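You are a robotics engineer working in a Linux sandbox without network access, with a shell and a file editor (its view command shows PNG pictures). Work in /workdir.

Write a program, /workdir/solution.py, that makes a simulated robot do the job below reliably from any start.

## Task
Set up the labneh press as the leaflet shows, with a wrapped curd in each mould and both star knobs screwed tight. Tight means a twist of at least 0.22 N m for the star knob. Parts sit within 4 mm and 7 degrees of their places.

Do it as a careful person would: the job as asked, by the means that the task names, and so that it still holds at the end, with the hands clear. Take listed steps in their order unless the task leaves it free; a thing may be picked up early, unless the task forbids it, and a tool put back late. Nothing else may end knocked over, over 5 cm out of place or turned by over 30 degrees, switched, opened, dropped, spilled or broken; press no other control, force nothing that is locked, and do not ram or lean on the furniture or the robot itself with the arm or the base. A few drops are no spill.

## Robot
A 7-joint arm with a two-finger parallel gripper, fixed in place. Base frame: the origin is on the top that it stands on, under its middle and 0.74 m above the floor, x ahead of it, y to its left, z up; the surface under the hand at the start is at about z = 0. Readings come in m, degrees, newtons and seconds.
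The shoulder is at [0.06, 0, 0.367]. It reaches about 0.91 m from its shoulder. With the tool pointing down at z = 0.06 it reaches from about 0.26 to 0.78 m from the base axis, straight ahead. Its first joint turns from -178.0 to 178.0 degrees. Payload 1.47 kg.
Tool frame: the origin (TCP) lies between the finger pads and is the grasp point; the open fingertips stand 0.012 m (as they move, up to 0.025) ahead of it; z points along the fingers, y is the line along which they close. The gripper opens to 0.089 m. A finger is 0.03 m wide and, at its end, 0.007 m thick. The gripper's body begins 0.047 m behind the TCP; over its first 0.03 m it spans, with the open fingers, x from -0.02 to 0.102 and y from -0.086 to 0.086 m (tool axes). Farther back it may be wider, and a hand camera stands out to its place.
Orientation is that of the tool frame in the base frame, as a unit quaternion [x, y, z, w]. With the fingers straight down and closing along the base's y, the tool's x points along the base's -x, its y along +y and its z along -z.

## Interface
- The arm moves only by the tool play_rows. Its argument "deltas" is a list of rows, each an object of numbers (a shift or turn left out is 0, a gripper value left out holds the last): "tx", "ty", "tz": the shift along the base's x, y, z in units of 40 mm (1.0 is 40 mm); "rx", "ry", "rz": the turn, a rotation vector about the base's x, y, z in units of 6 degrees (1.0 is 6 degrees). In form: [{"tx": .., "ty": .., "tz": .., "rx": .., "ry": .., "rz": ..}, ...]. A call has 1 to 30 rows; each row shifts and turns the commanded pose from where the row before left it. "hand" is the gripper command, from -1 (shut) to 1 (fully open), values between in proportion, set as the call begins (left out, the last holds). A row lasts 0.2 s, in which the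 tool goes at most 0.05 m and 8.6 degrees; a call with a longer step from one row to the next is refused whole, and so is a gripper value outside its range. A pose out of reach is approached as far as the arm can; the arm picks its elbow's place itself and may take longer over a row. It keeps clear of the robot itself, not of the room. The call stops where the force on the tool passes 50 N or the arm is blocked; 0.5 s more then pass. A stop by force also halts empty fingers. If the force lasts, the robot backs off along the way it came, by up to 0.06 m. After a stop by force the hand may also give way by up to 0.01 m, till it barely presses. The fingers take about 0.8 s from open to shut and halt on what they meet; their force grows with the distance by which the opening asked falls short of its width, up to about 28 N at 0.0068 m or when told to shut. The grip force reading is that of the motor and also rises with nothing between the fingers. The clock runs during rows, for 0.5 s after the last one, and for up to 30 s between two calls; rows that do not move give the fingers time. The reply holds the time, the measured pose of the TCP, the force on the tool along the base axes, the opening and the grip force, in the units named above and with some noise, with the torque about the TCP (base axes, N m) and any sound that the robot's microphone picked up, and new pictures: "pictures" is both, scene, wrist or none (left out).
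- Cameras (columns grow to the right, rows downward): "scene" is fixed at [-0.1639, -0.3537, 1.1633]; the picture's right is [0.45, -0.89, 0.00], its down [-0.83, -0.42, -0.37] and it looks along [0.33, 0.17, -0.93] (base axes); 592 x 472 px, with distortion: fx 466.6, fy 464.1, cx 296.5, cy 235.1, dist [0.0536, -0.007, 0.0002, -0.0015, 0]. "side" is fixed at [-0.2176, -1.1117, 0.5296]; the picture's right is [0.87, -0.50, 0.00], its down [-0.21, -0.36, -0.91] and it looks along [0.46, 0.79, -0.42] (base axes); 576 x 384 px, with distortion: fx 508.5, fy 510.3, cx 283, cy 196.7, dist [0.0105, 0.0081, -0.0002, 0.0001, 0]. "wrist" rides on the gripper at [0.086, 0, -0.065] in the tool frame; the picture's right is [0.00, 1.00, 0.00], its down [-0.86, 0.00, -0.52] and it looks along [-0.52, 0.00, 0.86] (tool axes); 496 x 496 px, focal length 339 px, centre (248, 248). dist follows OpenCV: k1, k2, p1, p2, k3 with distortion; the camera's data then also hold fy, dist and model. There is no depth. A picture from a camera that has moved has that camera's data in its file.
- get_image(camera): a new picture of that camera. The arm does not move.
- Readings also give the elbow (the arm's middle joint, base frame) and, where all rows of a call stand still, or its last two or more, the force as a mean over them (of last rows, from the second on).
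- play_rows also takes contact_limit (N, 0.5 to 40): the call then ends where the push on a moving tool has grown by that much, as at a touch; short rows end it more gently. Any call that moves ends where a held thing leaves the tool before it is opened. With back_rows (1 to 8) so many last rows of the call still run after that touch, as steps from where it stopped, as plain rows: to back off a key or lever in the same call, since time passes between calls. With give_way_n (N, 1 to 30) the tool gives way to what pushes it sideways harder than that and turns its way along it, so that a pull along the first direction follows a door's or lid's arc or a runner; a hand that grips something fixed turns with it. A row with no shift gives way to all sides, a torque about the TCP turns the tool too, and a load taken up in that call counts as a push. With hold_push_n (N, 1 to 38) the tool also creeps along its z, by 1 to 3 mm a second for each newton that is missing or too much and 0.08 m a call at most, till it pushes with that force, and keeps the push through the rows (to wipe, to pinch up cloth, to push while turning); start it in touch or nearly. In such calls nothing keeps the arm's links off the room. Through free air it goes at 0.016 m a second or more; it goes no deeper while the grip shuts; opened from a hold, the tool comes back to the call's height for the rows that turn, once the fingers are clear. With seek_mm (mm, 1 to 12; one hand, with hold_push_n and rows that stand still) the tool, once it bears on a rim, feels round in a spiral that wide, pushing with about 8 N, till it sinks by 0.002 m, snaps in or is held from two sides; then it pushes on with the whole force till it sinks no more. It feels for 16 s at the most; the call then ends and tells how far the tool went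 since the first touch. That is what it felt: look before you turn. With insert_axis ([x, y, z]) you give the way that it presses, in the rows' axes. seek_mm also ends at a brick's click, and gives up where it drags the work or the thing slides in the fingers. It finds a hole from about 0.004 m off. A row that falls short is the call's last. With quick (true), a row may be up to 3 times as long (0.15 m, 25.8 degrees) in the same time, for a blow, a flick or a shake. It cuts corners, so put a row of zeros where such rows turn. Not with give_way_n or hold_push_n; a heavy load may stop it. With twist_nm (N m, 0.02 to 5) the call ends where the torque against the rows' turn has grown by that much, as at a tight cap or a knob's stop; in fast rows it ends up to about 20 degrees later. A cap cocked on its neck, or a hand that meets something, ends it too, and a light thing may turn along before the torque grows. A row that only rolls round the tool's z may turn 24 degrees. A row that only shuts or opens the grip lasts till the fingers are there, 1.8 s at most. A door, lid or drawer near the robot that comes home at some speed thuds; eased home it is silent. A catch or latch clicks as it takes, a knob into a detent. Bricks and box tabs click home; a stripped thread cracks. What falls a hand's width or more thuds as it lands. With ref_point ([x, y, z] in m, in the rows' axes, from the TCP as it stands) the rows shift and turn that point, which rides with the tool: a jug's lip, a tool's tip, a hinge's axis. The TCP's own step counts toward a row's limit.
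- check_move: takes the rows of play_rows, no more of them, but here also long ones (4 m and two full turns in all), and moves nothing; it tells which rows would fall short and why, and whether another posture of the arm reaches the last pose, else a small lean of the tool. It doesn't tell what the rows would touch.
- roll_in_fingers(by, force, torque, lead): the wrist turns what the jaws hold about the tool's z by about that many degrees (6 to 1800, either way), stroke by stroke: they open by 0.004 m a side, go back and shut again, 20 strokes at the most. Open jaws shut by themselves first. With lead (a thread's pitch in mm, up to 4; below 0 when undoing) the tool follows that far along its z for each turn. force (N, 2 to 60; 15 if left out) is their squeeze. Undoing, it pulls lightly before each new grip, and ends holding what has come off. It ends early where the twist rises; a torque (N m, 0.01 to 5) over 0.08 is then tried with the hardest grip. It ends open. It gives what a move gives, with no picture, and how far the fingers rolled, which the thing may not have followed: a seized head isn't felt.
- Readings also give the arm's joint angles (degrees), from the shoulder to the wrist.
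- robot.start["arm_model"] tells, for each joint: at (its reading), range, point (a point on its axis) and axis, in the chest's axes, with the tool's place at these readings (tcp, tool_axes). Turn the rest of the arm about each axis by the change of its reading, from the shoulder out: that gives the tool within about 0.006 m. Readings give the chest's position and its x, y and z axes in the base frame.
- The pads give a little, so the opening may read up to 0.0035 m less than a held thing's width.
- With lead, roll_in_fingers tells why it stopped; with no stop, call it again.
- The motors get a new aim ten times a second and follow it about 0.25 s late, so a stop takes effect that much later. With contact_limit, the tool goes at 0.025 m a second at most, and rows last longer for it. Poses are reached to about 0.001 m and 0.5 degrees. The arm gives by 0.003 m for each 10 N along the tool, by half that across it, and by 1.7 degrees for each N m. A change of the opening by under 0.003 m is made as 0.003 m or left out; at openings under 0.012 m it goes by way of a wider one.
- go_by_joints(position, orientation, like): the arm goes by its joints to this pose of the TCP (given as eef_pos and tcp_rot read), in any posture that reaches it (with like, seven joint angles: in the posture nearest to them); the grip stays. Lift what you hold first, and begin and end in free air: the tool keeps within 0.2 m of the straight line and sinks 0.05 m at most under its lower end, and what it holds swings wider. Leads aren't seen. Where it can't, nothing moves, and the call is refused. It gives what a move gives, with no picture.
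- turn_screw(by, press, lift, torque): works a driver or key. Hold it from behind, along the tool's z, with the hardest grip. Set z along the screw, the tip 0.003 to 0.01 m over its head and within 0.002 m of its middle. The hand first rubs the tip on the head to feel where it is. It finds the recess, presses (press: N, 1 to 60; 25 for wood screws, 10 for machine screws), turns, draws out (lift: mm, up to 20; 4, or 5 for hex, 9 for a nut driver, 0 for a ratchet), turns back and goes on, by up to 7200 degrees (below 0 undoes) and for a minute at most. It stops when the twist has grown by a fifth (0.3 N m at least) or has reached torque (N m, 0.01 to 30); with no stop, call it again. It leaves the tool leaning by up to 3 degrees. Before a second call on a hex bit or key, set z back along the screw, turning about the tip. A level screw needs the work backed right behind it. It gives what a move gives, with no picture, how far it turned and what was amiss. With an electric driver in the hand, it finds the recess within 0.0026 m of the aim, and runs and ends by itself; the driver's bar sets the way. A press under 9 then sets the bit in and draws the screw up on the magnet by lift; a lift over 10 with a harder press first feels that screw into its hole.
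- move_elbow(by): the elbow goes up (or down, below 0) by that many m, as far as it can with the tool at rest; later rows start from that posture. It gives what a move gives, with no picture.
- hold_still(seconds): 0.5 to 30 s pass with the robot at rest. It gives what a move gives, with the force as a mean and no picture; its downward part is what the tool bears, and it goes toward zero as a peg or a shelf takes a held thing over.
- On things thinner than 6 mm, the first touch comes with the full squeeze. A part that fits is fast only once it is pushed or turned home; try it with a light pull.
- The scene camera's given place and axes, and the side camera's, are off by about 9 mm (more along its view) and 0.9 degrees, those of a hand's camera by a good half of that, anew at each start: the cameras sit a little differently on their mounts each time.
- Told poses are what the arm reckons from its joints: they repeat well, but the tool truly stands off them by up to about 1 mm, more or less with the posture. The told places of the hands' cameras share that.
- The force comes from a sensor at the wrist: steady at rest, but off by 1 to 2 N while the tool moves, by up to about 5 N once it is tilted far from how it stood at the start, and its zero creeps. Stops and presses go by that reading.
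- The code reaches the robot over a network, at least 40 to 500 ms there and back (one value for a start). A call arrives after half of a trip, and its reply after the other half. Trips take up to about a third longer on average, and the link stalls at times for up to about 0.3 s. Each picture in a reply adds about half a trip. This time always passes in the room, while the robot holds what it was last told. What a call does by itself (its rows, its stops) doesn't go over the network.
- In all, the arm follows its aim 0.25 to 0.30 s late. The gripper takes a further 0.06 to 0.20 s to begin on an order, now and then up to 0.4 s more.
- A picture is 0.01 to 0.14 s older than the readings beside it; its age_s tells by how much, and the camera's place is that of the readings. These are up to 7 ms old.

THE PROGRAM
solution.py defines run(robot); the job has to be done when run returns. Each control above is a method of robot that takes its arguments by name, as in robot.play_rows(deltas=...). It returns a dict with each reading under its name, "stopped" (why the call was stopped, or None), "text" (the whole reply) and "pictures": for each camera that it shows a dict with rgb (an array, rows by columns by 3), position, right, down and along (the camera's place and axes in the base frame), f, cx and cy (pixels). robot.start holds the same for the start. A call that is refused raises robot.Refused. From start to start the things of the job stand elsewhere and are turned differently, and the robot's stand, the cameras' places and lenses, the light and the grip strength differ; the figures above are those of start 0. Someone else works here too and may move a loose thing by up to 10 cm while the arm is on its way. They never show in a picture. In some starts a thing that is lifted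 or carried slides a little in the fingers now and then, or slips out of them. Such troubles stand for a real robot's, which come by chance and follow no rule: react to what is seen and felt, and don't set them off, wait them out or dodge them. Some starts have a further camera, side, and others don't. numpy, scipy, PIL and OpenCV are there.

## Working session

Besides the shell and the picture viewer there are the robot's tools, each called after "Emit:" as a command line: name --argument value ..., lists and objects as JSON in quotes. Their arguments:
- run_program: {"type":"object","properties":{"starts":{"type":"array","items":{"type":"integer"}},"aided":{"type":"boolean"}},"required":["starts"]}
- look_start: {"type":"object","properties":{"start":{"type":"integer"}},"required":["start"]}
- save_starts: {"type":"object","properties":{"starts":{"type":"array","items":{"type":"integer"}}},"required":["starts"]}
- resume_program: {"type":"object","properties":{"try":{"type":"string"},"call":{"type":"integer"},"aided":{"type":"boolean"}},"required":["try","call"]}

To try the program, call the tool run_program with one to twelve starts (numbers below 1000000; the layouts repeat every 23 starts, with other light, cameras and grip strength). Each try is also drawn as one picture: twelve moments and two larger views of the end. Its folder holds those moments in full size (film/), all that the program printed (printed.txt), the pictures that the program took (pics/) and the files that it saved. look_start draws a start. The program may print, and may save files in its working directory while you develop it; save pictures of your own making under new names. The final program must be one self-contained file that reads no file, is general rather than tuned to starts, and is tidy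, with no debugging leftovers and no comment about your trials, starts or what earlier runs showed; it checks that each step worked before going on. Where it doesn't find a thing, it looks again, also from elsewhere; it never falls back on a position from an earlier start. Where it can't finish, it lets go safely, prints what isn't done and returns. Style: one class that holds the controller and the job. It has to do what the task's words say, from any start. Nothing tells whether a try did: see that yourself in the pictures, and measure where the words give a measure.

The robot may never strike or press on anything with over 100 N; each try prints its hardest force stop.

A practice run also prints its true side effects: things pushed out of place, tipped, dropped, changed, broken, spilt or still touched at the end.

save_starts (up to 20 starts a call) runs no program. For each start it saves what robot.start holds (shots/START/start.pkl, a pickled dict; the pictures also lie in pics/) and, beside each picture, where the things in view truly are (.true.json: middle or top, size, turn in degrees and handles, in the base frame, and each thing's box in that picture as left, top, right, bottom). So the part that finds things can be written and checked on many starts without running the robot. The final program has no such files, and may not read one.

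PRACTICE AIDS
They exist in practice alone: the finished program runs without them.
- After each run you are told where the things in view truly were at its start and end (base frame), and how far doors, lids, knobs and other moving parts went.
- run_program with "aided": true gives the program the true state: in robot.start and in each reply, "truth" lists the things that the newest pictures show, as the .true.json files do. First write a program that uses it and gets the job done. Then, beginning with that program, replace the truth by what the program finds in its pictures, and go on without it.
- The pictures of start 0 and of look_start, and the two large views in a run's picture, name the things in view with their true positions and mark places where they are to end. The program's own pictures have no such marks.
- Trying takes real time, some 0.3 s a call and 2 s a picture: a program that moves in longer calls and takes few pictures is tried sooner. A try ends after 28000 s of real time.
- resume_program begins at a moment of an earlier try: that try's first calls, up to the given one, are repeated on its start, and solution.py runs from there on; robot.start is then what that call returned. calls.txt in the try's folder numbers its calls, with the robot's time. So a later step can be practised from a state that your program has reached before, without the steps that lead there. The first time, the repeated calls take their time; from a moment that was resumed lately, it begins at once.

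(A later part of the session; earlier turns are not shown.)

Emit:
run_program --starts '[25,39,30,32,38,44,35,43]' --aided true

```text
start 25: the program ran to its end; ended at 1834 s after 843 calls; force stops 0; side effects: none; picture: runs/025_start25/film.png
truly, at the start (base frame, m): press base middle [0.126, -0.252, 0.072], turned -43.0 degrees; whey tray middle [0.444, -0.229, 0.01], turned 172.0 degrees; press bar middle [0.35, 0.325, 0.009], turned 64.0 degrees; cheese mould middle [0.157, 0.265, 0.028], turned -116.0 degrees; wrapped curd middle [0.289, -0.533, 0.02], turned -95.0 degrees; wooden plunger middle [0.317, -0.013, 0.017], turned 165.0 degrees; thrust collar middle [0.182, -0.456, 0.005], turned -60.0 degrees; cheese mould middle [0.411, -0.081, 0.028], turned -36.0 degrees; wrapped curd middle [0.433, -0.514, 0.02], turned -179.0 degrees; wooden plunger middle [0.401, 0.102, 0.017], turned -55.0 degrees; thrust collar middle [0.425, -0.401, 0.005], turned -83.0 degrees; star knob middle [0.435, -0.62, 0.011], turned -114.0 degrees; star knob middle [0.256, -0.455, 0.011], turned -152.0 degrees; slate board middle [0.35, -0.415, 0.004], turned -90.0 degrees
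truly, at the end (base frame, m): press base middle [0.126, -0.252, 0.072], turned -43.0 degrees; whey tray middle [0.127, -0.252, 0.034], turned 137.0 degrees; press bar middle [0.127, -0.252, 0.115], turned -43.0 degrees; cheese mould middle [0.099, -0.227, 0.056], turned 94.0 degrees; wrapped curd middle [0.097, -0.228, 0.052], turned -108.0 degrees; wooden plunger middle [0.154, -0.279, 0.089], turned 92.0 degrees; thrust collar middle [0.199, -0.32, 0.129], turned -61.0 degrees; cheese mould middle [0.154, -0.279, 0.056], turned -109.0 degrees; wrapped curd middle [0.152, -0.28, 0.052], turned 165.0 degrees; wooden plunger middle [0.099, -0.227, 0.089], turned 171.0 degrees; thrust collar middle [0.054, -0.183, 0.129], turned -171.0 degrees; star knob middle [0.054, -0.183, 0.145], turned 64.0 degrees; star knob middle [0.199, -0.321, 0.145], turned 32.0 degrees; slate board middle [0.35, -0.415, 0.004], turned -90.0 degrees

start 39: the program ran to its end; ended at 90 s after 41 calls; force stops 0; side effects: none; picture: runs/025_start39/film.png
truly, at the start (base frame, m): press base middle [0.107, -0.191, 0.072], turned 2.0 degrees; whey tray middle [0.263, -0.009, 0.01], turned 179.0 degrees; press bar middle [0.309, 0.263, 0.009], turned -90.0 degrees; cheese mould middle [0.22, 0.506, 0.028], turned 167.0 degrees; wrapped curd middle [0.358, -0.469, 0.02], turned 44.0 degrees; wooden plunger middle [0.477, -0.083, 0.017], turned 51.0 degrees; thrust collar middle [0.382, -0.169, 0.005], turned 56.0 degrees; cheese mould middle [0.093, 0.262, 0.028], turned -95.0 degrees; wrapped curd middle [0.239, -0.307, 0.02], turned -16.0 degrees; wooden plunger middle [0.389, 0.134, 0.017], turned 142.0 degrees; thrust collar middle [0.241, -0.41,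 0.005], turned -19.0 degrees; star knob middle [0.454, -0.194, 0.011], turned 37.0 degrees; star knob middle [0.499, -0.324, 0.011], turned -95.0 degrees; press leaflet middle [0.569, 0.364, 0.133], turned -92.0 degrees
truly, at the end (base frame, m): press base middle [0.107, -0.191, 0.072], turned 2.0 degrees; whey tray middle [0.263, -0.009, 0.01], turned 179.0 degrees; press bar middle [0.309, 0.263, 0.009], turned -90.0 degrees; cheese mould middle [0.22, 0.506, 0.028], turned 167.0 degrees; wrapped curd middle [0.358, -0.469, 0.02], turned 44.0 degrees; wooden plunger middle [0.477, -0.083, 0.017], turned 51.0 degrees; thrust collar middle [0.382, -0.169, 0.005], turned 56.0 degrees; cheese mould middle [0.093, 0.262, 0.028], turned -95.0 degrees; wrapped curd middle [0.239, -0.307, 0.02], turned -16.0 degrees; wooden plunger middle [0.389, 0.134, 0.017], turned 142.0 degrees; thrust collar middle [0.241, -0.41, 0.005], turned -19.0 degrees; star knob middle [0.454, -0.194, 0.011], turned 37.0 degrees; star knob middle [0.499, -0.324, 0.011], turned -95.0 degrees; slate board middle [0.35, -0.315, 0.004], turned -90.0 degrees
Stopped because the camera could not be calibrated on the press base. Not done: tray, mould, curd, plunger, bar, collar, knob, tightening the knobs

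start 30: the program ran to its end; ended at 837 s after 413 calls; force stops 0; side effects: none; picture: runs/025_start30/film.png
truly, at the start (base frame, m): press base middle [0.554, -0.086, 0.072], turned -42.0 degrees; whey tray middle [0.453, 0.298, 0.01], turned -117.0 degrees; press bar middle [0.764, 0.272, 0.009], turned -127.0 degrees; cheese mould middle [0.754, 0.427, 0.028], turned -66.0 degrees; wrapped curd middle [0.13, -0.245, 0.02], turned 63.0 degrees; wooden plunger middle [0.551, 0.111, 0.017], turned 150.0 degrees; thrust collar middle [0.057, -0.224, 0.005], turned 52.0 degrees; cheese mould middle [0.636, 0.334, 0.028], turned -147.0 degrees; wrapped curd middle [0.313, 0.019, 0.02], turned -72.0 degrees; wooden plunger middle [0.65, -0.007, 0.017], turned 84.0 degrees; thrust collar middle [0.415, -0.329, 0.005], turned 25.0 degrees; star knob middle [0.202, -0.31, 0.011], turned 108.0 degrees; star knob middle [0.339, 0.093, 0.011], turned 142.0 degrees; slate board middle [0.308, -0.187, 0.004], turned -135.0 degrees
truly, at the end (base frame, m): press base middle [0.554, -0.086, 0.072], turned -42.0 degrees; whey tray middle [0.554, -0.085, 0.034], turned 138.0 degrees; press bar middle [0.554, -0.085, 0.115], turned -42.0 degrees; cheese mould middle [0.583, -0.11, 0.056], turned -111.0 degrees; wrapped curd middle [0.584, -0.109, 0.052], turned 124.0 degrees; wooden plunger middle [0.584, -0.11, 0.089], turned 123.0 degrees; thrust collar middle [0.48, -0.018, 0.129], turned 144.0 degrees; cheese mould middle [0.527, -0.06, 0.056], turned -174.0 degrees; wrapped curd middle [0.527, -0.059, 0.052], turned -98.0 degrees; wooden plunger middle [0.528, -0.06, 0.089], turned 103.0 degrees; thrust collar middle [0.628, -0.153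, 0.129], turned 58.0 degrees; star knob middle [0.48, -0.018, 0.152], turned 153.0 degrees; star knob middle [0.628, -0.153, 0.151], turned 137.0 degrees; slate board middle [0.308, -0.187, 0.004], turned -135.0 degrees

start 32: the program ran to its end; ended at 831 s after 420 calls; force stops 0; side effects: none; picture: runs/025_start32/film.png
truly, at the start (base frame, m): press base middle [0.244, 0.15, 0.072], turned -63.0 degrees; whey tray middle [0.484, 0.249, 0.01], turned -103.0 degrees; press bar middle [0.795, 0.344, 0.009], turned -127.0 degrees; cheese mould middle [0.642, 0.365, 0.028], turned -132.0 degrees; wrapped curd middle [0.393, -0.239, 0.02], turned 108.0 degrees; wooden plunger middle [0.831, 0.259, 0.017], turned 74.0 degrees; thrust collar middle [0.256, -0.207, 0.005], turned 63.0 degrees; cheese mould middle [0.612, 0.458, 0.028], turned -125.0 degrees; wrapped curd middle [0.636, -0.027, 0.02], turned 125.0 degrees; wooden plunger middle [0.697, 0.028, 0.017], turned -66.0 degrees; thrust collar middle [0.353, -0.021, 0.005], turned 107.0 degrees; star knob middle [0.517, -0.115, 0.011], turned -149.0 degrees; star knob middle [0.188, -0.079, 0.011], turned 152.0 degrees; slate board middle [0.378, -0.117, 0.004], turned -135.0 degrees
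truly, at the end (base frame, m): press base middle [0.244, 0.15, 0.072], turned -63.0 degrees; whey tray middle [0.244, 0.151, 0.034], turned 117.0 degrees; press bar middle [0.244, 0.149, 0.115], turned 117.0 degrees; cheese mould middle [0.227, 0.185, 0.056], turned -105.0 degrees; wrapped curd middle [0.263, 0.118, 0.052], turned 165.0 degrees; wooden plunger middle [0.263, 0.118, 0.089], turned 86.0 degrees; thrust collar middle [0.198, 0.239, 0.129], turned 164.0 degrees; cheese mould middle [0.262, 0.117, 0.056], turned -97.0 degrees; wrapped curd middle [0.227, 0.185, 0.052], turned -180.0 degrees; wooden plunger middle [0.226, 0.185, 0.089], turned 6.0 degrees; thrust collar middle [0.29, 0.061, 0.129], turned 148.0 degrees; star knob middle [0.29, 0.061, 0.151], turned -139.0 degrees; star knob middle [0.198, 0.239, 0.152], turned -153.0 degrees

start 38: the program ran to its end; ended at 697 s after 357 calls; force stops 0; side effects: none; picture: runs/025_start38/film.png
truly, at the start (base frame, m): press base middle [0.216, -0.418, 0.072], turned -89.0 degrees; whey tray middle [0.197, -0.139, 0.01], turned 21.0 degrees; press bar middle [0.3, 0.07, 0.009], turned -90.0 degrees; cheese mould middle [0.199, 0.155, 0.028], turned -52.0 degrees; wrapped curd middle [0.37, -0.356, 0.02], turned -136.0 degrees; wooden plunger middle [0.356, -0.01, 0.017], turned -1.0 degrees; thrust collar middle [0.155, -0.647, 0.005], turned -151.0 degrees; cheese mould middle [0.383, 0.149, 0.028], turned 106.0 degrees; wrapped curd middle [0.084, -0.518, 0.02], turned -48.0 degrees; wooden plunger middle [0.428, -0.224, 0.017], turned 37.0 degrees; thrust collar middle [0.278, -0.778, 0.005], turned 122.0 degrees; star knob middle [0.201, -0.744, 0.011], turned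 -136.0 degrees; star knob middle [0.312, -0.648, 0.011], turned -47.0 degrees; slate board middle [0.35, -0.515, 0.004], turned -90.0 degrees
truly, at the end (base frame, m): press base middle [0.216, -0.418, 0.072], turned -89.0 degrees; whey tray middle [0.215, -0.418, 0.034], turned -89.0 degrees; press bar middle [0.215, -0.419, 0.115], turned 91.0 degrees; cheese mould middle [0.216, -0.457, 0.056], turned -112.0 degrees; wrapped curd middle [0.213, -0.382, 0.052], turned -165.0 degrees; wooden plunger middle [0.215, -0.382, 0.089], turned -76.0 degrees; thrust collar middle [0.217, -0.519, 0.129], turned -153.0 degrees; cheese mould middle [0.214, -0.381, 0.056], turned 2.0 degrees; wrapped curd middle [0.216, -0.457, 0.052], turned -32.0 degrees; wooden plunger middle [0.216, -0.458, 0.089], turned -8.0 degrees; thrust collar middle [0.215, -0.319, 0.129], turned 166.0 degrees; star knob middle [0.215, -0.318, 0.152], turned -90.0 degrees; star knob middle [0.217, -0.518, 0.151], turned -44.0 degrees; slate board middle [0.35, -0.515, 0.004], turned -90.0 degrees

start 44: the program ran to its end; ended at 1309 s after 708 calls; force stops 0; side effects: none; picture: runs/025_start44/film.png
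truly, at the start (base frame, m): press base middle [0.075, -0.336, 0.072], turned -3.0 degrees; whey tray middle [0.381, -0.329, 0.01], turned 0.0 degrees; press bar middle [0.305, 0.076, 0.009], turned -86.0 degrees; cheese mould middle [0.305, 0.278, 0.028], turned -53.0 degrees; wrapped curd middle [0.229, -0.166, 0.02], turned -170.0 degrees; wooden plunger middle [0.335, -0.098, 0.017], turned -25.0 degrees; thrust collar middle [0.457, -0.601, 0.005], turned 132.0 degrees; cheese mould middle [0.167, 0.009, 0.028], turned -81.0 degrees; wrapped curd middle [0.335, -0.733, 0.02], turned 13.0 degrees; wooden plunger middle [0.406, 0.164, 0.017], turned 93.0 degrees; thrust collar middle [0.247, -0.455, 0.005], turned 95.0 degrees; star knob middle [0.411, -0.737, 0.011], turned 97.0 degrees; star knob middle [0.091, -0.532, 0.011], turned 122.0 degrees; slate board middle [0.35, -0.515, 0.004], turned -90.0 degrees
truly, at the end (base frame, m): press base middle [0.075, -0.336, 0.072], turned -3.0 degrees; whey tray middle [0.075, -0.336, 0.034], turned -3.0 degrees; press bar middle [0.076, -0.337, 0.115], turned 177.0 degrees; cheese mould middle [0.037, -0.335, 0.056], turned -147.0 degrees; wrapped curd middle [0.037, -0.335, 0.052], turned 114.0 degrees; wooden plunger middle [0.037, -0.335, 0.089], turned -103.0 degrees; thrust collar middle [-0.024, -0.331, 0.129], turned 84.0 degrees; cheese mould middle [0.114, -0.339, 0.056], turned 22.0 degrees; wrapped curd middle [0.116, -0.338, 0.052], turned 23.0 degrees; wooden plunger middle [0.114, -0.339, 0.089], turned -22.0 degrees; thrust collar middle [0.175, -0.343, 0.129], turned 91.0 degrees; star knob middle [-0.025, -0.33, 0.152], turned 40.0 degrees; star knob middle [0.175, -0.342, 0.151], turned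 131.0 degrees

start 35: the program ran to its end; ended at 1140 s after 519 calls; force stops 0; side effects: none; picture: runs/025_start35/film.png
truly, at the start (base frame, m): press base middle [0.088, -0.424, 0.072], turned 114.0 degrees; whey tray middle [0.324, -0.296, 0.01], turned 160.0 degrees; press bar middle [0.203, -0.017, 0.009], turned -82.0 degrees; cheese mould middle [0.339, 0.346, 0.028], turned -126.0 degrees; wrapped curd middle [0.246, -0.436, 0.028], turned 16.0 degrees; wooden plunger middle [0.423, -0.065, 0.017], turned 94.0 degrees; thrust collar middle [0.308, -0.663, 0.005], turned -169.0 degrees; cheese mould middle [0.219, 0.166, 0.028], turned 85.0 degrees; wrapped curd middle [0.359, -0.547, 0.024], turned -85.0 degrees; wooden plunger middle [0.388, 0.127, 0.017], turned 153.0 degrees; thrust collar middle [0.508, -0.569, 0.005], turned 66.0 degrees; star knob middle [0.251, -0.682, 0.011], turned 180.0 degrees; star knob middle [0.415, -0.43, 0.011], turned -138.0 degrees; slate board middle [0.287, -0.501, 0.004], turned -79.0 degrees
truly, at the end (base frame, m): press base middle [0.088, -0.424, 0.072], turned 114.0 degrees; whey tray middle [0.088, -0.424, 0.034], turned 114.0 degrees; press bar middle [0.203, -0.017, 0.009], turned -82.0 degrees; cheese mould middle [0.103, -0.458, 0.056], turned 80.0 degrees; wrapped curd middle [0.076, -0.389, 0.052], turned -3.0 degrees; wooden plunger middle [0.103, -0.458, 0.089], turned 28.0 degrees; thrust collar middle [0.308, -0.663, 0.005], turned -169.0 degrees; cheese mould middle [0.074, -0.389, 0.056], turned -26.0 degrees; wrapped curd middle [0.104, -0.459, 0.052], turned -112.0 degrees; wooden plunger middle [0.074, -0.389, 0.089], turned 43.0 degrees; thrust collar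 middle [0.508, -0.569, 0.005], turned 66.0 degrees; star knob middle [0.251, -0.682, 0.011], turned 180.0 degrees; star knob middle [0.415, -0.43, 0.011], turned -138.0 degrees; press leaflet middle [0.565, 0.198, 0.133], turned -89.0 degrees
Stopped because the bar is out of reach. Not done: bar, collar, knob, tightening the knobs

start 43: the program ran to its end; ended at 783 s after 360 calls; force stops 0; side effects: none; picture: runs/025_start43/film.png
truly, at the start (base frame, m): press base middle [0.143, -0.31, 0.072], turned 89.0 degrees; whey tray middle [0.185, -0.073, 0.01], turned -101.0 degrees; press bar middle [0.33, 0.06, 0.009], turned -88.0 degrees; cheese mould middle [0.393, 0.228, 0.028], turned 178.0 degrees; wrapped curd middle [0.24, -0.645, 0.02], turned -107.0 degrees; wooden plunger middle [0.17, 0.289, 0.017], turned 14.0 degrees; thrust collar middle [0.16, -0.654, 0.005], turned -137.0 degrees; cheese mould middle [0.418, -0.147, 0.028], turned -14.0 degrees; wrapped curd middle [0.291, -0.229, 0.02], turned -90.0 degrees; wooden plunger middle [0.241, 0.105, 0.017], turned -172.0 degrees; thrust collar middle [0.377, -0.332, 0.005], turned 44.0 degrees; star knob middle [0.373, -0.707, 0.011], turned 87.0 degrees; star knob middle [0.244, -0.497, 0.011], turned -159.0 degrees; slate board middle [0.35, -0.465, 0.004], turned -90.0 degrees; press leaflet middle [0.563, 0.164, 0.133], turned -91.0 degrees
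truly, at the end (base frame, m): press base middle [0.143, -0.31, 0.072], turned 89.0 degrees; whey tray middle [0.143, -0.311, 0.034], turned -91.0 degrees; press bar middle [0.143, -0.31, 0.115], turned 89.0 degrees; cheese mould middle [0.143, -0.349, 0.056], turned 104.0 degrees; wrapped curd middle [0.146, -0.273, 0.052], turned -112.0 degrees; wooden plunger middle [0.143, -0.348, 0.089], turned -151.0 degrees; thrust collar middle [0.144, -0.211, 0.129], turned -137.0 degrees; cheese mould middle [0.144, -0.273, 0.056], turned -75.0 degrees; wrapped curd middle [0.141, -0.35, 0.052], turned -122.0 degrees; wooden plunger middle [0.145, -0.274, 0.089], turned 82.0 degrees; thrust collar middle [0.141, -0.41, 0.129], turned 11.0 degrees; star knob middle [0.142, -0.41, 0.152], turned 75.0 degrees; star knob middle [0.144, -0.21, 0.151], turned -165.0 degrees; slate board middle [0.35, -0.465, 0.004], turned -90.0 degrees
```

```bash
cd /workdir && ls && wc -l p*.py
```

```text
__pycache__
a.py
ba.py
base.py
build.sh
dev.py
devrun.py
ed.py
exp.py
fit0.py
fit0_told.py
full.py
geo.py
he19.npy
kin.py
lay.py
lg.sh
mkstate.py
mont.py
mount19.npy
old
p1_geo.py
p2_see.py
p3_move.py
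p4_job.py
pics
quick.py
runs
shots
solution.py
start0
state.py
strip.py
sum.sh
t_see.py
tl.py
truth.py
  275 p1_geo.py
  364 p2_see.py
  237 p3_move.py
  548 p4_job.py
 1424 total
```

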